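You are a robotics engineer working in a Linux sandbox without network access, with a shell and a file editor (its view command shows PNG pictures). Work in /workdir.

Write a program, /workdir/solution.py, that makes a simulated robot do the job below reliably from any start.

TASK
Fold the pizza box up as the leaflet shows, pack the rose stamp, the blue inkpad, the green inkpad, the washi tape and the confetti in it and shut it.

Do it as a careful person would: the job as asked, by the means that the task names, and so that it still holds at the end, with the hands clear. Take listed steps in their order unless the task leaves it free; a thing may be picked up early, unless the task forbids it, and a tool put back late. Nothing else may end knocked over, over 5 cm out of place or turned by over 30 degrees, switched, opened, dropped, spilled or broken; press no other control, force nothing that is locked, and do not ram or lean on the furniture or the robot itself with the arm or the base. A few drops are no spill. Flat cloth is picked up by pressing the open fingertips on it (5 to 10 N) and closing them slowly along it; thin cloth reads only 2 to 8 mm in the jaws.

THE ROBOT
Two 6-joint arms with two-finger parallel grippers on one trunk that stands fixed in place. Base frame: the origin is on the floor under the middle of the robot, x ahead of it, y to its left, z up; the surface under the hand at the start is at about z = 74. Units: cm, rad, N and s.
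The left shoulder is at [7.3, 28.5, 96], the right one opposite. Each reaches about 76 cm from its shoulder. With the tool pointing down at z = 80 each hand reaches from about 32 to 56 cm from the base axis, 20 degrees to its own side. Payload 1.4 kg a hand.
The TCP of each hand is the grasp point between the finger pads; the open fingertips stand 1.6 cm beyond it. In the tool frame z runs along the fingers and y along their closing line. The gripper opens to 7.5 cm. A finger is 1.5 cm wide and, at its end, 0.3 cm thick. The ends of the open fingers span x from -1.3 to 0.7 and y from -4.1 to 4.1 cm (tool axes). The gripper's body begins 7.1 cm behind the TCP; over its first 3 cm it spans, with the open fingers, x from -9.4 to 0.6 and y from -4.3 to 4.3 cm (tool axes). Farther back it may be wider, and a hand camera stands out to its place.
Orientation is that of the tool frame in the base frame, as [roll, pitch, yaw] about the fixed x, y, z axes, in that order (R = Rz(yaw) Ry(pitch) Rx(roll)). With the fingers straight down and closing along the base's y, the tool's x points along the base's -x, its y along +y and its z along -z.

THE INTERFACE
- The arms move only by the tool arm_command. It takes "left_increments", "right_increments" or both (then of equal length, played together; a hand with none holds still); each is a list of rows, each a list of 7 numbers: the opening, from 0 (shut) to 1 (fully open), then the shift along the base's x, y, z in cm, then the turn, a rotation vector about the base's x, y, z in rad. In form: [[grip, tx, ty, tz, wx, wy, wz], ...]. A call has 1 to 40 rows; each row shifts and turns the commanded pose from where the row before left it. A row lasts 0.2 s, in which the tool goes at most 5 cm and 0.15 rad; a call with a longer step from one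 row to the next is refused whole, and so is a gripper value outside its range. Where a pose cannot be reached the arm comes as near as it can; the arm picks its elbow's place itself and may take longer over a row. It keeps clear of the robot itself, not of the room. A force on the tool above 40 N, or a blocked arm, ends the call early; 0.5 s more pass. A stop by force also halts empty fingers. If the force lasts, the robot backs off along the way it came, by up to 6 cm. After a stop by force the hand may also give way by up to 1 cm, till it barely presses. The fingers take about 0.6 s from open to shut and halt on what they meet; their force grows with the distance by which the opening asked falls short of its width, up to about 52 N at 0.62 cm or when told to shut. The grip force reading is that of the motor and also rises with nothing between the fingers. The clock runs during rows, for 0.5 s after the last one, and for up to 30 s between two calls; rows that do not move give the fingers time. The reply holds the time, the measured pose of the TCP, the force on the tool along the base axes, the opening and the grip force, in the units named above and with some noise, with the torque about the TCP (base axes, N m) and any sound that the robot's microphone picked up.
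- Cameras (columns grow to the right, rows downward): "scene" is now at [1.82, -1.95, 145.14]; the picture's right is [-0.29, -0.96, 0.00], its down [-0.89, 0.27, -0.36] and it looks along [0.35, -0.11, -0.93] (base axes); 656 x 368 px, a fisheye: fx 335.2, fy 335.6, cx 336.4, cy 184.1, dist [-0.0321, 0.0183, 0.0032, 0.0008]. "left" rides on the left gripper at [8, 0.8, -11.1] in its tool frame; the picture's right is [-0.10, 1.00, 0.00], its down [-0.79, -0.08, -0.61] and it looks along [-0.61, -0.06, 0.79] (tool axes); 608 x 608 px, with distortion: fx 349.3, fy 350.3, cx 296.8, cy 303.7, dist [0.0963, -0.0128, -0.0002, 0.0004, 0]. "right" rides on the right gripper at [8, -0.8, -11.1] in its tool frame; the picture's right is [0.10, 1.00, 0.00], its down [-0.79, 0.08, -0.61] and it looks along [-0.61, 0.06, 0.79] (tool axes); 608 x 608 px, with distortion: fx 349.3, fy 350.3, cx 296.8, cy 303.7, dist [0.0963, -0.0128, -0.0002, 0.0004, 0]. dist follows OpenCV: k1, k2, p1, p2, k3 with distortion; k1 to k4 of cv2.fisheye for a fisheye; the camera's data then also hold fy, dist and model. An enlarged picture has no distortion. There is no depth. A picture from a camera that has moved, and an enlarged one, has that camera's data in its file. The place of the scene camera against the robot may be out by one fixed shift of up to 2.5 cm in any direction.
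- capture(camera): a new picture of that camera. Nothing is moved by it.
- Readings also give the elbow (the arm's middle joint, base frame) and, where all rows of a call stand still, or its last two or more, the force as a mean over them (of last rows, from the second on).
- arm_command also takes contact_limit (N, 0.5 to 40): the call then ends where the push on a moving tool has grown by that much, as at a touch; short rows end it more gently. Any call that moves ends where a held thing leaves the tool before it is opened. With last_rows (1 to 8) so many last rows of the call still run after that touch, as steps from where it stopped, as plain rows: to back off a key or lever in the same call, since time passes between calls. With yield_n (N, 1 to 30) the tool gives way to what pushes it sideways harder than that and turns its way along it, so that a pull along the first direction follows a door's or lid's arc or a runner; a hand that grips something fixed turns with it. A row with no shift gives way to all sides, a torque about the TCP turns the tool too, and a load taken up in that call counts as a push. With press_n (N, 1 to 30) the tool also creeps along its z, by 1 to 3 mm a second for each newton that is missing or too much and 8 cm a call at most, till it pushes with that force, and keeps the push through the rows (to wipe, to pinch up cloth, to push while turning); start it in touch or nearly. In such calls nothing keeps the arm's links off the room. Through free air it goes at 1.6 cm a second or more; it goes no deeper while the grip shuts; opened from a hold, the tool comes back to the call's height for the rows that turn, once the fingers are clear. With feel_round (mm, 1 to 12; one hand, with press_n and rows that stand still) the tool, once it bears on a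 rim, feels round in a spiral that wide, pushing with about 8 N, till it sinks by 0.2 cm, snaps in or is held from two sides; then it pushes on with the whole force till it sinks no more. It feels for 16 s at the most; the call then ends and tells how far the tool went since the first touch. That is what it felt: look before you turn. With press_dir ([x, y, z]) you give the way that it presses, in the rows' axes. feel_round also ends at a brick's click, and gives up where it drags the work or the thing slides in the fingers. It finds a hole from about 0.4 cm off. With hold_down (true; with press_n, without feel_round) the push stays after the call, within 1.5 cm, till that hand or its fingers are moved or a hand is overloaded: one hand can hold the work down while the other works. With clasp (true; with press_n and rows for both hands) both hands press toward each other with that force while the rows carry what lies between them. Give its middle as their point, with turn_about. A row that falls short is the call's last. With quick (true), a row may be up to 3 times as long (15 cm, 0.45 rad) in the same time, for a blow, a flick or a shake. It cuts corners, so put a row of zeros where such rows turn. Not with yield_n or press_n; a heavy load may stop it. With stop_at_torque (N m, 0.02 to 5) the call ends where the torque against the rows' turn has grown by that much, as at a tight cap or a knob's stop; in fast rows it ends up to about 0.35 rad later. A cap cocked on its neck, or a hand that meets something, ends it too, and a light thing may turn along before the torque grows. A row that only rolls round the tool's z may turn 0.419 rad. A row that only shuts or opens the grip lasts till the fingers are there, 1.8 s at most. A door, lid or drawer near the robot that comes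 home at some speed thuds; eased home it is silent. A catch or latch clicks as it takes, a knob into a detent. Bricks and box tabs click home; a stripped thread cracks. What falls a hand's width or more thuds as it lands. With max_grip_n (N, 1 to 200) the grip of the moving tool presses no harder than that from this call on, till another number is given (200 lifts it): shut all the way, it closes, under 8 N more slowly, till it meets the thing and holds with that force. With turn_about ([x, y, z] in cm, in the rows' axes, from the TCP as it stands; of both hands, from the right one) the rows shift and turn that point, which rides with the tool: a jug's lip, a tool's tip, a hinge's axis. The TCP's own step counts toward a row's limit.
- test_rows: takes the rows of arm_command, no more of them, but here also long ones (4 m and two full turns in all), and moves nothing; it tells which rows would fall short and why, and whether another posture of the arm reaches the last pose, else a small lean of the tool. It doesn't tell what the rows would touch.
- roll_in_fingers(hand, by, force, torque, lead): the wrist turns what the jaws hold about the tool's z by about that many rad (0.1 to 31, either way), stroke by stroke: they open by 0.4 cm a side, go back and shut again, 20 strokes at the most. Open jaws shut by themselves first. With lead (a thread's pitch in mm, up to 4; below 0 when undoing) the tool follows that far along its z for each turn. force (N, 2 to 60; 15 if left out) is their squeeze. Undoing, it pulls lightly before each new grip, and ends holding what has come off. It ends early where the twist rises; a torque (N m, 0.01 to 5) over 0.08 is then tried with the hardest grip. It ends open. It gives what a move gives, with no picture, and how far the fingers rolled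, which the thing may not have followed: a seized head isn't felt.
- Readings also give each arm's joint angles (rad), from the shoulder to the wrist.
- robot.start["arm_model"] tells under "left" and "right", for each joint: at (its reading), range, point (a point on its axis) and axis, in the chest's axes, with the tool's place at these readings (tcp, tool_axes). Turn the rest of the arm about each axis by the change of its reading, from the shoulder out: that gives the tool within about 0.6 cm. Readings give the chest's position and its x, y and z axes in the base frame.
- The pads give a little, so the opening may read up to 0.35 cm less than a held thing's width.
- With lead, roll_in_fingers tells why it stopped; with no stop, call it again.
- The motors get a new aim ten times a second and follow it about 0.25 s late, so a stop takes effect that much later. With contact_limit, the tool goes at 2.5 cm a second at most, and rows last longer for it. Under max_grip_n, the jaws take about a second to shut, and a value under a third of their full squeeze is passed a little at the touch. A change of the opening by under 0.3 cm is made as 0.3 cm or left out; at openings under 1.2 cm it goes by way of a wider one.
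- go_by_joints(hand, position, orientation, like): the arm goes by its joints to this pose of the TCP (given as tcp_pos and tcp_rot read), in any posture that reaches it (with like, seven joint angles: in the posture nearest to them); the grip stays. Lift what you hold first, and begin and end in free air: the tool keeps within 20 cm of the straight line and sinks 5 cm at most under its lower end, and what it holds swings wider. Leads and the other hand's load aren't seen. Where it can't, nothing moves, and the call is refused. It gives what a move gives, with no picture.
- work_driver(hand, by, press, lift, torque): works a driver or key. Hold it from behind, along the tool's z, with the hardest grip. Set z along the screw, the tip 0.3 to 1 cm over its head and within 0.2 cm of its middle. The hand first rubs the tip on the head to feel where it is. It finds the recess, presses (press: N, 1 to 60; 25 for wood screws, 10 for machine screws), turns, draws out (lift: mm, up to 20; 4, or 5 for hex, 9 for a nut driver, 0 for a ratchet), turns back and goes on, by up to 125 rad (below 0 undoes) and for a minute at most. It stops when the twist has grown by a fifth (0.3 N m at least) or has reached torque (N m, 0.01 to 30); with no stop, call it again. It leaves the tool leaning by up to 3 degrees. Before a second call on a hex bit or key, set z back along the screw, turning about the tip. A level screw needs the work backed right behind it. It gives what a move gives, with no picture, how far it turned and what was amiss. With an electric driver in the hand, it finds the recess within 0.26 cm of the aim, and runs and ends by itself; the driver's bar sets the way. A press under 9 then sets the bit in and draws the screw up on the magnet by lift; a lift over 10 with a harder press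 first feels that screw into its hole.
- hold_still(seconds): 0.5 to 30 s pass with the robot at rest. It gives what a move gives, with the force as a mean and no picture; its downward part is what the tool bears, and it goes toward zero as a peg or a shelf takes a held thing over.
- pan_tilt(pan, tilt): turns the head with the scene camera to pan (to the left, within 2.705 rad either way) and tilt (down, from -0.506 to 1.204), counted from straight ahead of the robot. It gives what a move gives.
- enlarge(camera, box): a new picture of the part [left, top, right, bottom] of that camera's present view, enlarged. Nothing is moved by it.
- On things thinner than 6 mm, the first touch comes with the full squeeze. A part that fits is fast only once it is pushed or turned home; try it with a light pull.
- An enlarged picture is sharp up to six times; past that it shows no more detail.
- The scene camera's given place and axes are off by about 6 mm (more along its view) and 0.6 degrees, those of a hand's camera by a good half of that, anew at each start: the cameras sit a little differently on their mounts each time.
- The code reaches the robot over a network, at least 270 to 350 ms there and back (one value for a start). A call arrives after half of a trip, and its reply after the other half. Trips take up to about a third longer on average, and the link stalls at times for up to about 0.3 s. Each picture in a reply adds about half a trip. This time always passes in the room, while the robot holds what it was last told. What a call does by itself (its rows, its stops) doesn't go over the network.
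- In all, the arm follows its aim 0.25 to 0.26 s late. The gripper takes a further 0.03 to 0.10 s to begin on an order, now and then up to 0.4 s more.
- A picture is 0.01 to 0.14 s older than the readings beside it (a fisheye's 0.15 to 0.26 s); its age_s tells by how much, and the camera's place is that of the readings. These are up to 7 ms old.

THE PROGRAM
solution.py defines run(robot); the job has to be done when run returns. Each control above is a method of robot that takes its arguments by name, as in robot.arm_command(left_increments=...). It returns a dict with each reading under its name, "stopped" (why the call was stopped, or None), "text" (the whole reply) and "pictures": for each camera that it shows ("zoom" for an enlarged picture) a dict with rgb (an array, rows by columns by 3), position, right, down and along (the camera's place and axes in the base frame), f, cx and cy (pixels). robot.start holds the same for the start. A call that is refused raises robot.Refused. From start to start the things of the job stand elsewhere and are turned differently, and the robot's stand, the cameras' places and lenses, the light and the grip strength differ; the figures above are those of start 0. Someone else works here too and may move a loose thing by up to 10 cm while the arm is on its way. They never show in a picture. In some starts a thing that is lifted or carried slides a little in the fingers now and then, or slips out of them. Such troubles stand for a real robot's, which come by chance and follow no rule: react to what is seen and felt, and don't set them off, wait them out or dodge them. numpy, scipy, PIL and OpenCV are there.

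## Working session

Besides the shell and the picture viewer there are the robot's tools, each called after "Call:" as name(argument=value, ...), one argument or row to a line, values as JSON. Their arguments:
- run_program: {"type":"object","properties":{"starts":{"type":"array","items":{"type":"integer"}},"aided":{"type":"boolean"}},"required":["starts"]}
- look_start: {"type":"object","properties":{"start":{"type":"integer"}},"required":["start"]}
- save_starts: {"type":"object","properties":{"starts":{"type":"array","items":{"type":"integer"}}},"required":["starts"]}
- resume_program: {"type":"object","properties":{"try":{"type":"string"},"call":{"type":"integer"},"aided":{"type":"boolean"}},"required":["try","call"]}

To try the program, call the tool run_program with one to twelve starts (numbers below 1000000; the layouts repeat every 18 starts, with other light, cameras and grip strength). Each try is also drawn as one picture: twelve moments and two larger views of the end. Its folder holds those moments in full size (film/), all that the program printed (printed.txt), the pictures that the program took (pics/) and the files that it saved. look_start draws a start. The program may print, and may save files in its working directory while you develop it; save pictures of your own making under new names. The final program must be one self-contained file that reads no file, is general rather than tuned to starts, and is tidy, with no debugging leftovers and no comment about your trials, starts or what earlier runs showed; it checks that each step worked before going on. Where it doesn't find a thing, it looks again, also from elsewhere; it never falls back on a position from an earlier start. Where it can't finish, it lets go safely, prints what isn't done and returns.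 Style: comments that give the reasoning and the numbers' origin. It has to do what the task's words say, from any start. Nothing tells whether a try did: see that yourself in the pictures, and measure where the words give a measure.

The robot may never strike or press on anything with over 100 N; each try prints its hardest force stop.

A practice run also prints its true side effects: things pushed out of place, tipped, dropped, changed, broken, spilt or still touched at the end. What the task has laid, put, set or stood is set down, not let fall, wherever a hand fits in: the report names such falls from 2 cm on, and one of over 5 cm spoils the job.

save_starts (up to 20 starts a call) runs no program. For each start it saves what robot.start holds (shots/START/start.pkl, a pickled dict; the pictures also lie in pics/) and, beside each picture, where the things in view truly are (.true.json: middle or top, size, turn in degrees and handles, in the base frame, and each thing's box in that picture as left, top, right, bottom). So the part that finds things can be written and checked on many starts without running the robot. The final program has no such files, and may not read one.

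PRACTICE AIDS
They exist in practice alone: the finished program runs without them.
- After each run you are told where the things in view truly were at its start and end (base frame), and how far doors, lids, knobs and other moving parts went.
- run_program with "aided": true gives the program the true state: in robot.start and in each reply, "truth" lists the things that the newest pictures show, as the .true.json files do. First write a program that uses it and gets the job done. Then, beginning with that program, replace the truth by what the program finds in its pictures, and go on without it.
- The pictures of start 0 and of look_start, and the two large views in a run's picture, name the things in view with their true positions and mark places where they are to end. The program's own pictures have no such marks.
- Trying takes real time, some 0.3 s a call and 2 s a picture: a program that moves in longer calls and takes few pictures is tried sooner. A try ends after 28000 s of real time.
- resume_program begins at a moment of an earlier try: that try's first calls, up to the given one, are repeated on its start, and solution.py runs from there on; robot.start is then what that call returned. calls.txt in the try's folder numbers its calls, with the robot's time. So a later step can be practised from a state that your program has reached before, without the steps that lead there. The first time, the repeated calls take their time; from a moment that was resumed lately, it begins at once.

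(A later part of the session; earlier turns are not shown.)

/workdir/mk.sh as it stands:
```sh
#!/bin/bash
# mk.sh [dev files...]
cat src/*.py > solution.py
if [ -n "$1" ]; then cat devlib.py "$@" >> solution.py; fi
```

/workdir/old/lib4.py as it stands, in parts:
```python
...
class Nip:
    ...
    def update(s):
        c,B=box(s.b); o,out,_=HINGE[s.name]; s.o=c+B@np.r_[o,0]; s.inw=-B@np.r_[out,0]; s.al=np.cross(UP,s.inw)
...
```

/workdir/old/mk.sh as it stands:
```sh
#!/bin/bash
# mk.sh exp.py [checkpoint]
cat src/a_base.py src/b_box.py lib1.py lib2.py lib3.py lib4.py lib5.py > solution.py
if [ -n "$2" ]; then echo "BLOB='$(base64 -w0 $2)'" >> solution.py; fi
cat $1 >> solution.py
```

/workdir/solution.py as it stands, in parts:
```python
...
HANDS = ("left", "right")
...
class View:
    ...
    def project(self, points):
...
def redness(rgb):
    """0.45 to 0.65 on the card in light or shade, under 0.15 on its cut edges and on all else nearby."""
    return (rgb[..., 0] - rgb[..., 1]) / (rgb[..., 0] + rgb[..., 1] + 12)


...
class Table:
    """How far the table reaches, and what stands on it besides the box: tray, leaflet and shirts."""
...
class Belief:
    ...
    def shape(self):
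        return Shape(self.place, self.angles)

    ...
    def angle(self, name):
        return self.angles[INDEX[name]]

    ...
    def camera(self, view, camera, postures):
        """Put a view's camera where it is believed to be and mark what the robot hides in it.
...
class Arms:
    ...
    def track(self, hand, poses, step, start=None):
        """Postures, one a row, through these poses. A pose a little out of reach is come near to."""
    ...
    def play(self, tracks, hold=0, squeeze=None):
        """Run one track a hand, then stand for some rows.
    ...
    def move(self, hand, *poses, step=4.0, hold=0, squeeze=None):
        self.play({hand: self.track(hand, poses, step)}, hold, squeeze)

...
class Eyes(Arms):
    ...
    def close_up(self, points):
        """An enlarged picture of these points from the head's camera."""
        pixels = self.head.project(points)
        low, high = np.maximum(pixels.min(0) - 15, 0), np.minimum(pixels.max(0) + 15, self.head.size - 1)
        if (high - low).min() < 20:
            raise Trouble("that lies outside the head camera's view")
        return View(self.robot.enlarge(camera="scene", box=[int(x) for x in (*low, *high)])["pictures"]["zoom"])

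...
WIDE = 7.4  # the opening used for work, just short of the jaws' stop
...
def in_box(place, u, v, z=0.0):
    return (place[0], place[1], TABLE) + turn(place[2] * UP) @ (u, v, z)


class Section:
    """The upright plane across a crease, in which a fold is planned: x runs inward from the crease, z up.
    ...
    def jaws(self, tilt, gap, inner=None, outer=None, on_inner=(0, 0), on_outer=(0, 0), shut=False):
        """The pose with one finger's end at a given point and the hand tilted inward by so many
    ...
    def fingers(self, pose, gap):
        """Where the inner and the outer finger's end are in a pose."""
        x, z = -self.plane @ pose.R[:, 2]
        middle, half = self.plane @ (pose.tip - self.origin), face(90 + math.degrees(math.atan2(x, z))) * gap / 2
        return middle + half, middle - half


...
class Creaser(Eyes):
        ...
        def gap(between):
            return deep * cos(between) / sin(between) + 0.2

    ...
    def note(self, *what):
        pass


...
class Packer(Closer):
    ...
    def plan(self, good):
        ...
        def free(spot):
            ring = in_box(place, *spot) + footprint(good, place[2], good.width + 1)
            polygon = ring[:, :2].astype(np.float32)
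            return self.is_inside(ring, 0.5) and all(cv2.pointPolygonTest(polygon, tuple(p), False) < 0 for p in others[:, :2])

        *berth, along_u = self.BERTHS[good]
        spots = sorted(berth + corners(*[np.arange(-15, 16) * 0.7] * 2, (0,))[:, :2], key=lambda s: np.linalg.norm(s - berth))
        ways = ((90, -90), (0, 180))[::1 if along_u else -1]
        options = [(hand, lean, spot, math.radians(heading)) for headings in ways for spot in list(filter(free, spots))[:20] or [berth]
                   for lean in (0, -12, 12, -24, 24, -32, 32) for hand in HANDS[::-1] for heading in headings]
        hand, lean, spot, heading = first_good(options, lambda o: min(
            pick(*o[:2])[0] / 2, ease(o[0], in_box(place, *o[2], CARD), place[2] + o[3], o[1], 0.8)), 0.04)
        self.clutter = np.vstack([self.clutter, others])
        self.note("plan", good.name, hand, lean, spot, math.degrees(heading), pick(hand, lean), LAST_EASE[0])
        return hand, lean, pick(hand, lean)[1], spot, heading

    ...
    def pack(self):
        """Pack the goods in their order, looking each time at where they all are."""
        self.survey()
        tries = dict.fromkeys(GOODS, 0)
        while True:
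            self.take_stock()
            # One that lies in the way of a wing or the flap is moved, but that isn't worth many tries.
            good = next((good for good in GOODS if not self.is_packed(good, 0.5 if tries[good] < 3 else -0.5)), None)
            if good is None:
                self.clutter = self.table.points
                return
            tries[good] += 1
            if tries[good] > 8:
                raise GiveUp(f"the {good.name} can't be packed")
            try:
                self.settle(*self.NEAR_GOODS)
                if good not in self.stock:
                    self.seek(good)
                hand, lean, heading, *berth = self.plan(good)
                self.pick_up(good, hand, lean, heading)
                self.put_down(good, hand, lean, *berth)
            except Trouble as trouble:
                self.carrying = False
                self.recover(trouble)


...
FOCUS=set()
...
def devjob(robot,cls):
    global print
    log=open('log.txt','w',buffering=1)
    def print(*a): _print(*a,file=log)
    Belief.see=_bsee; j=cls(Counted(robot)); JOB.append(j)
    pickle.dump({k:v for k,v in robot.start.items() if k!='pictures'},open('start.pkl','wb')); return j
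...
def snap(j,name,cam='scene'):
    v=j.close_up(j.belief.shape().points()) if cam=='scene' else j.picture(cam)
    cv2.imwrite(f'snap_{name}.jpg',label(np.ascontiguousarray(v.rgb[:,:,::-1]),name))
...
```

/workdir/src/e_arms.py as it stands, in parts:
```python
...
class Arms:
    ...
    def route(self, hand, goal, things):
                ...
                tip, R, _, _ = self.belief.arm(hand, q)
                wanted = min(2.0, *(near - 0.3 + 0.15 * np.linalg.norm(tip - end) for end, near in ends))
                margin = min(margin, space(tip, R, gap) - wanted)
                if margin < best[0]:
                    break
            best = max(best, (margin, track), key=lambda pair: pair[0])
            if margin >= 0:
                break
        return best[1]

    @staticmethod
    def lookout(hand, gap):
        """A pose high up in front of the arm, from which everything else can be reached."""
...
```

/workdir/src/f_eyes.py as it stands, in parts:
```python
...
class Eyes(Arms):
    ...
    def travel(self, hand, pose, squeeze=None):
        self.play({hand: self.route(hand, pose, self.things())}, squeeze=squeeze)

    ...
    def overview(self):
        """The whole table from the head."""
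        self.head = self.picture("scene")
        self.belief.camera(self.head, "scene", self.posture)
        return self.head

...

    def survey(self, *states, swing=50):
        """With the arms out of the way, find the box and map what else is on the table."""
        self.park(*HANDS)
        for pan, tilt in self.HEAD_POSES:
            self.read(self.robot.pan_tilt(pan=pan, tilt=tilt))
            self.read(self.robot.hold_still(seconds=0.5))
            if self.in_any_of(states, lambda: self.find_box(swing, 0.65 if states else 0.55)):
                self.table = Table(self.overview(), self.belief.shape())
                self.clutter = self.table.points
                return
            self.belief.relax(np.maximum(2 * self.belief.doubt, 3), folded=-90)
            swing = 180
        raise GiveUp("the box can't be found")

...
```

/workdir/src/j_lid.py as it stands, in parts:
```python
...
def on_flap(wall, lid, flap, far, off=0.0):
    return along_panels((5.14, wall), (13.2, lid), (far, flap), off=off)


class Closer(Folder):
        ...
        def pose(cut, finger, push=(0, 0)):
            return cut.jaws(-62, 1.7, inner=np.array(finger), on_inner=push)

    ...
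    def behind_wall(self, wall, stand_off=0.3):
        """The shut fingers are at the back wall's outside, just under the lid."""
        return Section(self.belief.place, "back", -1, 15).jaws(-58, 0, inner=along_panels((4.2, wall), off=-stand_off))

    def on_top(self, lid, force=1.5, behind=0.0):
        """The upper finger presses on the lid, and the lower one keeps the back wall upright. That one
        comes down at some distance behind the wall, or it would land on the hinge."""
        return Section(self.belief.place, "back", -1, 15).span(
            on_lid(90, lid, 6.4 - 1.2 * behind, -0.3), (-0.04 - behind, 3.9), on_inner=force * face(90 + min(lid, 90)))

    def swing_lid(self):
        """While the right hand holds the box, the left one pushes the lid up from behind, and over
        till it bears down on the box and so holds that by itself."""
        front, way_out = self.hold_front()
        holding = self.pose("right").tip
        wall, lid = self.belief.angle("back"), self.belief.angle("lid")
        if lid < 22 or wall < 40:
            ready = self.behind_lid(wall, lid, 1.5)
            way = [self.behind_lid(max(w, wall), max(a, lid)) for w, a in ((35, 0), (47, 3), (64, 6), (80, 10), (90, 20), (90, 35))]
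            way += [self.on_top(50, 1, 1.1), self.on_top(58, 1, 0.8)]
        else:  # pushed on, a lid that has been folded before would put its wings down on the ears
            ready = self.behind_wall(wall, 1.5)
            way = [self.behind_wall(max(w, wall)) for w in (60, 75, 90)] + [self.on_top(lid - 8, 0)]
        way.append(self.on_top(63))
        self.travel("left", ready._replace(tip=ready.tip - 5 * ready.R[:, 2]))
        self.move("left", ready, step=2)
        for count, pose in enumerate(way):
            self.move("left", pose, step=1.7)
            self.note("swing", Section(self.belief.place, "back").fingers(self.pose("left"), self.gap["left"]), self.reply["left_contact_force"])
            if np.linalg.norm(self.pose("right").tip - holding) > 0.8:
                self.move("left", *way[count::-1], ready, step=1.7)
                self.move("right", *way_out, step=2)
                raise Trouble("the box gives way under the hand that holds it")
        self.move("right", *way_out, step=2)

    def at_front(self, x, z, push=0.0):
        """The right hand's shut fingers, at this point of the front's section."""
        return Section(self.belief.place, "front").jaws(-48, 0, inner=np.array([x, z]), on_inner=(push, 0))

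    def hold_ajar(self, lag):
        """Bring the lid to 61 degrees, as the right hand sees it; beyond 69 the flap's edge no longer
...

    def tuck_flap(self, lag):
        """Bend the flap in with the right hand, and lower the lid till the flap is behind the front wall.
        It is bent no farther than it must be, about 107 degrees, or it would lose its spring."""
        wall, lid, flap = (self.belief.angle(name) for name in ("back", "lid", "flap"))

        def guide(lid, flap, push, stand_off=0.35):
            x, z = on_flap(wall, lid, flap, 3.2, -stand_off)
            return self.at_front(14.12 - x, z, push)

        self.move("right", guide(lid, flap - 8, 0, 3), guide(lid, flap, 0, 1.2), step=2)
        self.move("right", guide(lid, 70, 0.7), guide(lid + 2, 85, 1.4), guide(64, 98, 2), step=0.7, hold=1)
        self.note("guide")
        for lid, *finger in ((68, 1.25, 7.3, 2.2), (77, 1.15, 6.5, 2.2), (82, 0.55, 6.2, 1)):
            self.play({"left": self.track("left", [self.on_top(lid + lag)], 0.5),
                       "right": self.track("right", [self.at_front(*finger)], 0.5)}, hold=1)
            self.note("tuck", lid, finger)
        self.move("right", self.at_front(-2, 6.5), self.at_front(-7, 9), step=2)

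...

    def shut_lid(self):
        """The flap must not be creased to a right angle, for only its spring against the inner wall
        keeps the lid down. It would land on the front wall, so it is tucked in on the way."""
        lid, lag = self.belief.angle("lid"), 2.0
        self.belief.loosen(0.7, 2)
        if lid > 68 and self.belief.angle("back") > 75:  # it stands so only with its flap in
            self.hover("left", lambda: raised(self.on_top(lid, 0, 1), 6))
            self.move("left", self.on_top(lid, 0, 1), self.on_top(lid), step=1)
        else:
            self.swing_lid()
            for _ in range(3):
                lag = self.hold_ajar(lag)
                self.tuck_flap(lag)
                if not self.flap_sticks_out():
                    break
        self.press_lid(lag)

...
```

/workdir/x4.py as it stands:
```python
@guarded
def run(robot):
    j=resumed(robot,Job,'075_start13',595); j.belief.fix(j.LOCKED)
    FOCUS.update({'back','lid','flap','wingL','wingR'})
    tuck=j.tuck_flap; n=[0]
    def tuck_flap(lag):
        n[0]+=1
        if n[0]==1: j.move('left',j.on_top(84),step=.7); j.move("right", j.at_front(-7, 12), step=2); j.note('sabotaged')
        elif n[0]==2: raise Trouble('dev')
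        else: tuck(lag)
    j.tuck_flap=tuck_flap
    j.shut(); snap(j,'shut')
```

View /workdir/runs/082_start13/film.png

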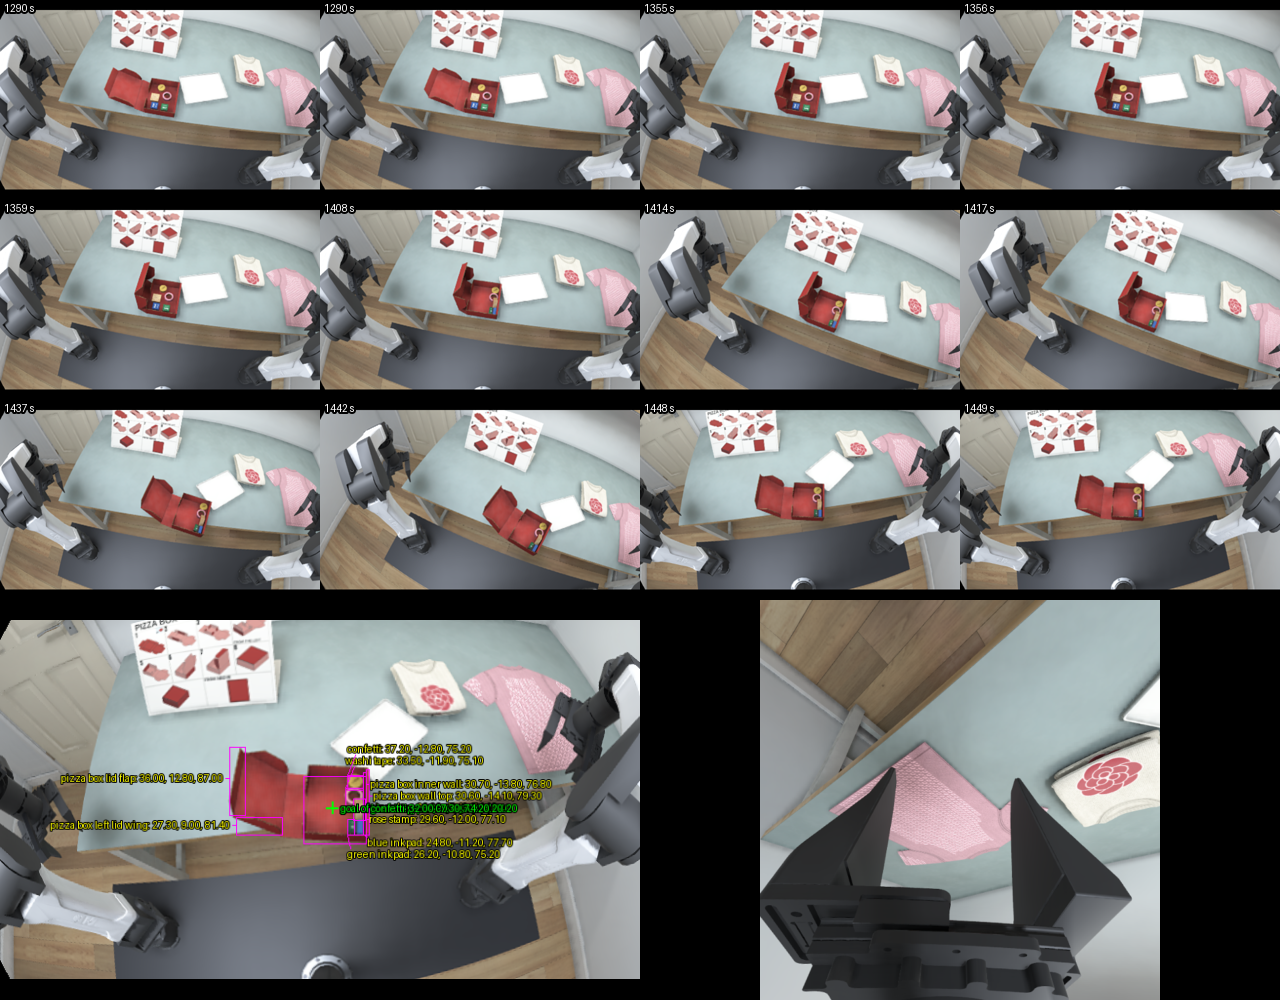

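```bash
cd /workdir && python - <<'EOF'
p='src/j_lid.py'; s=open(p).read()
old=s[s.index("            way += [self.on_top(50, 1, 1.1), self.on_top(58, 1, 0.8)]"):s.index('        self.travel("left", ready._replace')]
new='''        else:  # pushed on, a lid that has been folded before would put its wings down on the ears
            ready = self.behind_wall(wall, 1.5)
            way = [self.behind_wall(max(w, wall)) for w in (60, 75, 88)]
            way += [Section(self.belief.place, "back", -1, 15).jaws(-60, gap, outer=(-0.7, 5.3)) for gap in (0, WIDE)]
        way += [self.on_top(50, 1, 1.1), self.on_top(58, 1, 0.8), self.on_top(63)]
'''
s=s.replace(old,new); open(p,'w').write(s)

p='src/f_eyes.py'; s=open(p).read()
s=s.replace('''                self.table = Table(self.overview(), self.belief.shape())
                self.clutter = self.table.points
                return
''','''                return self.map_table()
''')
s=s.replace('''    def survey(self, *states, swing=50):''','''    def map_table(self):
        self.table = Table(self.overview(), self.belief.shape())
        self.clutter = self.table.points

    def survey(self, *states, swing=50):''')
open(p,'w').write(s)

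p='src/k_goods.py'; s=open(p).read()
s=s.replace('''        self.survey()
        tries = dict''','''        self.map_table()
        tries = dict''')
s=s.replace('''        options = [(hand, lean, spot, math.radians(heading))''','''        hands = ("right", "left") if self.belief.angle("lid") < 22 else ("right",)  # the left can't cross a raised lid
        options = [(hand, lean, spot, math.radians(heading))''')
s=s.replace("for hand in HANDS[::-1] for heading in headings]","for hand in hands for heading in headings]")
open(p,'w').write(s)

p='src/e_arms.py'; s=open(p).read()
s=s.replace('''        return best[1]

    @staticmethod
    def lookout''','''        if best[0] < -0.5:
            self.note("ROUTE", hand, best[0], [near for _, near in ends])
        return best[1]

    @staticmethod
    def lookout''')
open(p,'w').write(s)
EOF
cat > x5.py <<'EOF'
_real_run=run
_Job=Job
@guarded
def run(robot):
    global Job
    j=devjob(robot,_Job); Job=lambda rb: j
    st=j.see_through
    def see_through(step):
        FOCUS.clear(); FOCUS.update({'fold_sides':{'sideL','sideR'},'fold_ears':{'earBL','earBR','earFL','earFR'},'fold_front':{'front','top','inner'},'fold_back':{'back','lid','flap','wingL','wingR'},'shut':{'back','lid','flap'}}.get(step.__name__,()))
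        j.note('=====',step.__name__); return st(step)
    j.see_through=see_through
    rd=j.read
    def read(r):
        rd(r)
        if r['time']>2800: raise RuntimeError('too long')
    j.read=read
    _real_run(robot); j.note('END'); snap(j,'end')
EOF
./mk.sh x4.py && python -c "import ast;ast.parse(open('solution.py').read())"
```

```text
(no output)
```

Call:
resume_program(
  try="075_start13",
  call=595,
  aided=true,
)

```text
start 13: the program ran to its end; ended at 1545 s after 153 calls; force stops 0; side effects: none; picture: runs/083_start13/film.png
truly, at the start (base frame, cm): pizza box middle [52.3, 23.0, 74.1], turned -2.0 degrees; rose stamp middle [45.7, -13.5, 75.4], turned 23.0 degrees; pizza box inside top [52.3, 23.1, 74.2], turned -2.0 degrees; blue inkpad middle [43.4, -6.7, 75.3], turned 14.0 degrees; green inkpad middle [50.2, -4.6, 75.3], turned 21.0 degrees; washi tape middle [52.5, -11.4, 75.3], turned 18.0 degrees; confetti middle [51.2, -19.4, 75.4], turned 18.0 degrees; pizza box left front ear middle [41.3, 13.7, 74.1], turned to -0.0 degrees (shut 90.0, open 0.0); pizza box left side middle [41.6, 23.3, 74.1], turned to -0.0 degrees (shut 90.0, open 0.0); pizza box front wall middle [52.0, 13.3, 74.1], turned to -0.0 degrees (shut 90.0, open 0.0); pizza box wall top middle [51.9, 10.5, 74.1], turned to -0.0 degrees (shut 90.0, open 0.0); pizza box left back ear middle [42.0, 32.9, 74.1], turned to 0.0 degrees (shut 90.0, open 0.0); pizza box inner wall middle [51.8, 7.6, 74.1], turned to -0.0 degrees (shut 90.0, open 0.0); pizza box back wall middle [52.7, 32.6, 74.1], turned to -0.0 degrees (shut 90.0, open 0.0); pizza box left lid wing middle [43.3, 42.5, 74.1], turned to 0.0 degrees (shut 90.0, open 0.0); pizza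 box right front ear middle [62.6, 12.9, 74.1], turned to -0.0 degrees (shut 90.0, open 0.0)
truly, at the end (base frame, cm): pizza box middle [39.0, 6.8, 74.1], turned 1.0 degrees; pizza box left back ear middle [33.6, 13.6, 76.7], turned to 89.5 degrees (shut 90.0, open 0.0)
truly, parts that move: pizza box left front ear turns from 90 (shut) to 0 (open) degrees: -0 at the start, -0 to 90 on the way, 89.6 at the end; pizza box left side turns from 90 (shut) to 0 (open) degrees: -0 at the start, -0 to 90.8 on the way, 90.5 at the end; pizza box front wall turns from 90 (shut) to 0 (open) degrees: -0 at the start, -0 to 90.5 on the way, 89.5 at the end; pizza box wall top turns from 90 (shut) to 0 (open) degrees: -0 at the start, -0 to 86.1 on the way, 86.1 at the end; pizza box left back ear turns from 90 (shut) to 0 (open) degrees: 0 at the start, 0 to 90.1 on the way, 89.5 at the end; pizza box inner wall turns from 90 (shut) to 0 (open) degrees: -0 at the start, -0 to 95.4 on the way, 93.1 at the end; pizza box back wall turns from 90 (shut) to 0 (open) degrees: -0 at the start, -0 to 90.5 on the way, 87.8 at the end; pizza box left lid wing turns from 90 (shut) to 0 (open) degrees: 0 at the start, 0 to 89 on the way, 88.4 at the end
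```

```bash
cd /workdir; cut -c1-200 runs/083_start13/log.txt | sed 's/wingL=8. //; s/wingR=9. //' | tail -n +17
```

```text
trying again: dev
   see#4 scene True [152 208 78] {'flap': 46, 'lid': 45, 'back': 51} [-0.4 0.1 -0.6]
   see#7 scene False [181 401 40] {'lid': -41} [-0.5 0.4 -0.7]
   see#8 scene False [180 406 35] {'lid': -44, 'back': -21} [-0.5 0.4 -0.7]
1344/632 lid is [47.13 45.79 41.79] | flap=42 lid=44 back=49 [38.7 6.7 -1] z74.1
1352/637 stock [rose  [38.3 10.5] 0.81] [blue  [34 10] 0.8] [green [33.9 5.1] 0.77] [washi [39.8 4.8] 0.73] [confe [43.9 8.2] 0.87] | flap=42 lid=44 back=49 [38.7 6.7 -1] z74.1
1352/637 style front [1 0] 0.16 | flap=42 lid=44 back=49 [38.7 6.7 -1] z74.1
1366/641 held [0.35 5.09] [0.6 -0.5 6.8] | flap=42 lid=44 back=49 [38.7 6.8 -1] z74.1
1369/642 held [0.55 4.85] [-0.2 -2.2 12.7] | flap=42 lid=44 back=49 [38.7 6.8 -1] z74.1
1374/645 swing [[-2.56 3.49] [-2.56 3.49]] [1.7 1.1 -1] | flap=42 lid=42 back=57 [38.7 6.8 -1] z74.1
1375/646 swing [[-1.58 3.95] [-1.58 3.95]] [1.6 1.5 -1] | flap=42 lid=43 back=72 [38.7 6.8 -1] z74.1
1376/647 swing [[-0.8 4.1] [-0.8 4.1]] [0.2 2.2 -0.6] | flap=42 lid=43 back=83 [38.7 6.8 -1] z74.1
1377/648 swing [[-0.96 5.08] [-0.96 5.08]] [0.4 0.4 -1.1] | flap=42 lid=43 back=84 [38.7 6.8 -1] z74.1
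1379/649 swing [[2.74 11.5] [-1.07 5.15]] [1.3 0.4 -1.7] | flap=42 lid=46 back=80 [38.7 6.8 -1] z74.1
1381/650 swing [[3.8 9.61] [-0.91 4.67]] [-0.8 0.2 1.6] | flap=42 lid=56 back=82 [38.7 6.8 -1] z74.1
1382/651 swing [[4.55 8.69] [-0.71 4.19]] [0 0.1 0.2] | flap=42 lid=64 back=84 [38.7 6.8 -1] z74.1
1383/652 swing [[5.39 8.32] [-0.27 3.89]] [-1 1 0.4] | flap=42 lid=64 back=89 [38.7 6.8 -1] z74.1
1387/655 watch 2 [89 63.65 41.79] [38.14 7.02 -0.03] [[5.4 8.32] [-0.26 3.89]] | flap=42 lid=64 back=89 [38.7 6.7 -1] z74.1
1392/657 guide | flap=89 lid=70 back=85 [38.7 6.7 -1] z74.1
1394/658 tuck 68 [1.25 7.3 2.2] | flap=91 lid=75 back=86 [38.8 7.1 0] z74.1
1395/659 tuck 77 [1.15 6.5 2.2] | flap=94 lid=72 back=88 [38.8 7.1 0] z74.1
1397/660 tuck 82 [0.55 6.2 1] | flap=96 lid=70 back=90 [38.9 7 0] z74.1
1399/662 red 0.23 | flap=54 lid=73 back=90 [38.9 6.9 0] z74.1
1402/663 pressed [[6.1 5.65] [-0.35 4.03]] [-1.3 1.2 7.1] | flap=32 lid=87 back=90 [38.9 6.9 0] z74.1
   see#12 scene True [148 207 73] {'lid': 35, 'flap': 45, 'back': 49} [-0.4 0.1 -1]
   see#15 scene False [165 388 27] {'lid': -47, 'back': -6} [-0.7 0.2 -1.6]
   see#16 scene False [157 409 12] {'lid': -50, 'back': -23} [-0.7 0.2 -1.6]
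1409/670 lid is [49.94 51.57 42.63] | flap=43 lid=50 back=51 [38.8 6.8 0] z74.1
1417/675 stock [rose  [38.3 10.6] 0.79] [blue  [34.2 10.1] 0.8] [green [33.9 5.1] 0.76] [washi [40 4.9] 0.74] [confe [44 8.4] 0.86] | flap=43 lid=50 back=51 [38.8 6.8 0] z74.1
1417/675 style front [1 0] 0.16 | flap=43 lid=50 back=51 [38.8 6.8 0] z74.1
1430/679 held [0.41 5.11] [0.2 -0.1 6.9] | flap=43 lid=50 back=51 [38.8 6.9 0] z74.1
1433/680 held [0.62 4.87] [0.5 -2.9 13.5] | flap=43 lid=50 back=51 [38.8 6.9 0] z74.1
1439/683 swing [[-2.62 3.63] [-2.62 3.63]] [-0.4 0.2 -4.2] | flap=43 lid=49 back=59 [38.8 6.9 0] z74.1
1440/684 swing [[-1.69 4.03] [-1.69 4.03]] [1.5 1.5 -1.6] | flap=43 lid=49 back=72 [38.8 6.9 0] z74.1
1441/685 swing [[-0.84 4.33] [-0.84 4.33]] [2.5 2.6 -2.2] | flap=43 lid=49 back=84 [38.8 6.9 0] z74.1
1442/686 swing [[-0.8 5.36] [-0.8 5.36]] [-2.8 0.3 0.7] | flap=43 lid=50 back=84 [38.8 6.9 0] z74.1
1443/687 swing [[2.74 11.49] [-1.05 5.14]] [2.9 2 -3.5] | flap=43 lid=51 back=81 [38.8 6.9 0] z74.1
1445/688 swing [[3.71 9.46] [-1.04 4.56]] [-0.9 1.3 0.5] | flap=43 lid=57 back=82 [38.8 6.9 0] z74.1
1446/689 swing [[4.47 8.68] [-0.82 4.22]] [4 0.5 -2] | flap=43 lid=64 back=84 [38.8 6.9 0] z74.1
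1448/690 swing [[5.26 8.27] [-0.4 3.84]] [-0.4 0.7 0.1] | flap=43 lid=65 back=88 [38.8 6.9 0] z74.1
1452/693 watch 2 [89.01 63.45 42.82] [38.38 7.06 -0.02] [[5.26 8.27] [-0.4 3.84]] | flap=43 lid=67 back=86 [38.8 6.7 -1] z74.1
1457/695 guide | flap=94 lid=69 back=85 [38.8 6.7 -1] z74.1
1458/696 tuck 68 [1.25 7.3 2.2] | flap=91 lid=75 back=86 [38.9 7.2 0] z74.1
1460/697 tuck 77 [1.15 6.5 2.2] | flap=93 lid=73 back=88 [38.9 7.2 0] z74.1
1462/698 tuck 82 [0.55 6.2 1] | flap=96 lid=70 back=90 [39.1 7 0] z74.1
1463/700 red 0.21 | flap=55 lid=75 back=89 [39.1 6.9 0] z74.1
1466/701 pressed [[6.1 5.67] [-0.36 4.09]] [-1.3 1.4 6.5] | flap=34 lid=86 back=90 [39 6.9 0] z74.1
   see#20 scene False [135 200 63] {'lid': 41, 'flap': 44, 'back': 36} [-0.6 0.3 -1.2]
   see#23 scene False [151 388 13] {'lid': -48, 'back': -7} [-0.6 0.3 -1.2]
   see#24 scene False [148 407 3] {'lid': -51, 'back': -24} [-0.6 0.3 -1.2]
1473/708 lid is [50.61 52.34 43.95] | flap=44 lid=51 back=52 [39 6.8 0] z74.1
1481/713 stock [rose  [38.6 10.7] 0.77] [blue  [34.3 10.1] 0.78] [green [34 5] 0.77] [washi [40.2 4.8] 0.73] [confe [44.2 8.5] 0.85] | flap=44 lid=51 back=52 [39 6.8 0] z74.1
1481/713 style front [1 0] 0.15 | flap=44 lid=51 back=52 [39 6.8 0] z74.1
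1494/717 held [0.3 5.12] [-0.8 -0.7 6.5] | flap=44 lid=51 back=52 [39 6.8 0] z74.1
1497/718 held [0.57 4.84] [-0.2 -2.4 12] | flap=44 lid=51 back=52 [39 6.8 0] z74.1
1502/721 swing [[-2.55 3.5] [-2.55 3.5]] [2.7 0.8 -4.2] | flap=44 lid=50 back=58 [39 6.8 0] z74.1
1503/722 swing [[-1.66 3.97] [-1.66 3.97]] [3.3 2.8 -3.3] | flap=44 lid=50 back=72 [39 6.8 0] z74.1
1504/723 swing [[-0.81 4.22] [-0.81 4.22]] [1.7 1.9 -1.7] | flap=44 lid=50 back=84 [39 6.9 0] z74.1
1505/724 swing [[-1.07 5.32] [-1.07 5.32]] [-1.7 -0.5 0.9] | flap=44 lid=50 back=83 [39 6.9 0] z74.1
1507/725 swing [[2.72 11.69] [-1.05 5.33]] [3.7 2.3 -1.9] | flap=44 lid=52 back=81 [39 6.9 0] z74.1
1509/726 swing [[3.81 9.3] [-0.98 4.43]] [0.4 0.3 0.7] | flap=44 lid=58 back=82 [39 6.9 0] z74.1
1510/727 swing [[4.51 8.57] [-0.77 4.1]] [-3 1.2 0.7] | flap=44 lid=65 back=84 [39 6.9 0] z74.1
1511/728 swing [[5.28 8.3] [-0.39 3.9]] [-0.2 1.4 -0.6] | flap=44 lid=66 back=88 [39 6.9 0] z74.1
1516/731 watch 2 [89 63.46 43.49] [38.51 7 -0.01] [[5.24 8.31] [-0.44 3.91]] | flap=44 lid=67 back=86 [39 6.7 0] z74.1
1521/733 guide | flap=93 lid=69 back=85 [39 6.7 0] z74.1
1522/734 tuck 68 [1.25 7.3 2.2] | flap=94 lid=74 back=86 [39 7 1] z74.1
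1524/735 tuck 77 [1.15 6.5 2.2] | flap=94 lid=82 back=87 [39 7.2 1] z74.1
1526/736 tuck 82 [0.55 6.2 1] | flap=93 lid=84 back=87 [39 7 1] z74.1
1528/738 red -0.04 | flap=93 lid=84 back=87 [39 7 1] z74.1
1531/739 pressed [[5.79 5.04] [-0.69 3.57]] [0.5 1.2 4.2] | flap=93 lid=95 back=88 [38.9 6.9 1] z74.1
   see#29 scene False [138 272 40]  [-0.5 0.2 -1.3]
   see#30 scene False [137 321 22]  [-0.5 0.2 -1.3]
   see#31 scene False [132 402 -10]  [-0.5 0.2 -1.3]
   see#32 scene False [126 413 -21]  [-0.5 0.2 -1.3]
1537/746 lid is [86.37 96.01 88] | flap=93 lid=95 back=88 [39 6.8 1] z74.1
1537/747 red -0.03 | flap=93 lid=95 back=88 [39 6.8 1] z74.1
```

View /workdir/runs/083_start13/snap_shut.jpg

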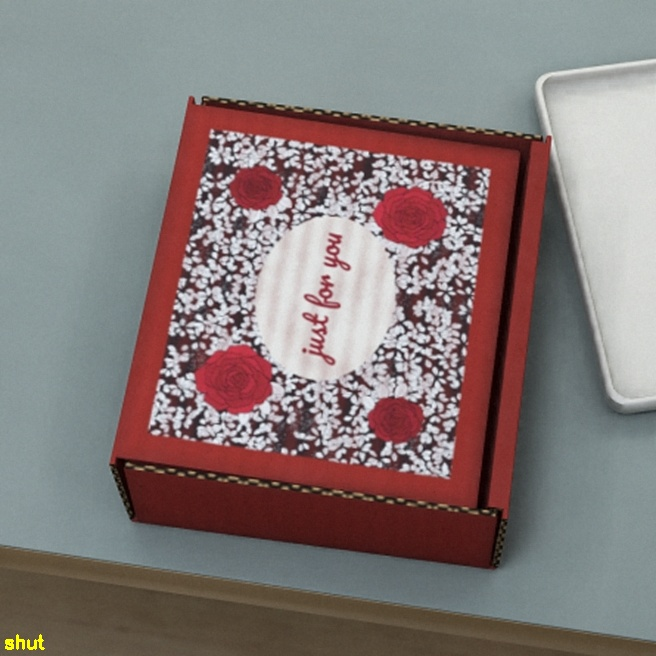

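```bash
cd /workdir && grep -E "watch|guide|tuck|pressed|lid is" runs/080_start13/log.txt | cut -c1-200 | sed 's/wingL=.. //; s/wingR=.. //'; python - <<'EOF'
p='src/j_lid.py'; s=open(p).read()
old=s[s.index("    def tuck_flap(self, lag):"):s.index('    def shut_lid(self):')]
new='''    def tuck_flap(self, lag, more):
        """Bend the flap in with the right hand, and lower the lid till the flap is behind the front wall.

        That takes 95 degrees, and half a centimetre more for the give of both arms. It is bent
        no farther than it must be, or it would lose its spring."""
        wall, lid, flap = (self.belief.angle(name) for name in ("back", "lid", "flap"))

        def guide(lid, flap, push, stand_off=0.35):
            x, z = on_flap(wall, lid, flap, 3.2, -stand_off)
            return self.at_front(14.12 - x, z, push)

        self.move("right", guide(lid, flap - 8, 0, 3), guide(lid, flap, 0, 1.2), step=2)
        self.move("right", guide(lid, 70, 0.7), guide(lid + 2, 85, 1.4), guide(64, 102, 2, 0.35 - more), step=0.7, hold=1)
        self.note("guide", Section(self.belief.place, "front").fingers(self.pose("right"), 0)[0])
        for lid, x, z, push in ((67, 1.65, 7.1, 2.2), (75, 1.5, 6.4, 2.2), (82, 0.65, 6.2, 1)):
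            self.play({"left": self.track("left", [self.on_top(lid + lag)], 0.5),
                       "right": self.track("right", [self.at_front(x + more, z, push)], 0.5)}, hold=1)
            self.note("tuck", lid, Section(self.belief.place, "front").fingers(self.pose("right"), 0)[0], Section(self.belief.place, "back").fingers(self.pose("left"), self.gap["left"]))
        self.move("right", self.at_front(-2, 6.5), self.at_front(-7, 9), step=2)

    def flap_sticks_out(self):
        """Whether card hides from the head the table just ahead of the front wall, as a flap that missed would."""
        points = np.array([in_box(self.belief.place, u, -8.2) for u in np.arange(-2, 6, 0.5)])
        view = self.close_up(self.belief.shape().points())
        self.belief.camera(view, "scene", self.posture)
        x, y = np.clip(view.project(points), 0, view.size - 1).astype(int).T
        self.note("red", np.median(redness(view.rgb[y, x].astype(float))))
        return np.median(redness(view.rgb[y, x].astype(float))) > 0.27

    def press_lid(self):
        """Press the lid down till it is level with the walls, and draw the lower finger up behind the back wall."""
        cut = Section(self.belief.place, "back")
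        for force in (0.5, 2, 3.5, 5, 7):
            self.move("left", self.on_top(88, force), step=0.5, hold=2)
            self.note("pressed", force, cut.fingers(self.pose("left"), self.gap["left"]))
            if cut.fingers(self.pose("left"), self.gap["left"])[0][1] < 5.45:
                break
        down = self.on_top(90, 0)
        self.move("left", *[down._replace(tip=down.tip + way @ cut.plane) for way in np.array([(-0.7, 1.5), (-0.7, 6), (-6, 12)])], step=2)

'''
s=s.replace(old,new)
s=s.replace('''            for _ in range(3):
                lag = self.hold_ajar(lag)
                self.tuck_flap(lag)
                if not self.flap_sticks_out():
                    break
        self.press_lid(lag)''','''            lag = 0.0
            for more in (0, 0.2, 0.4, 0.6):
                lag = self.hold_ajar(lag)
                self.tuck_flap(lag, more)
                if not self.flap_sticks_out():
                    break
        self.press_lid()''')
s=s.replace('''        lid, lag = self.belief.angle("lid"), 2.0
''','''        lid = self.belief.angle("lid")
''')
open(p,'w').write(s)
EOF
./mk.sh x5.py && python -c "import ast;ast.parse(open('solution.py').read())"
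```

```text
1327/616 watch 10 [88.83 58.71 40.04] [38.4 7.48 -0.03] [[5.97 9.36] [0.07 5.52]] | flap=42 lid=56 back=91 [38.9 7.4 -2] z74.1
1332/618 guide | flap=100 lid=58 back=90 [39 7.4 -2] z74.1
1334/619 tuck 68 [1.25 7.3 2.2] | flap=107 lid=66 back=90 [39 7.3 -2] z74.1
1335/620 tuck 77 [1.15 6.5 2.2] | flap=108 lid=74 back=90 [39 7.3 -2] z74.1
1337/621 tuck 82 [0.55 6.2 1] | flap=93 lid=83 back=87 [39.1 7.3 -2] z74.1
1341/624 pressed [[6.23 5.47] [-0.13 5.3]] [-2.3 -0.6 13.2] | flap=93 lid=91 back=88 [39.1 7.3 -2] z74.1
```

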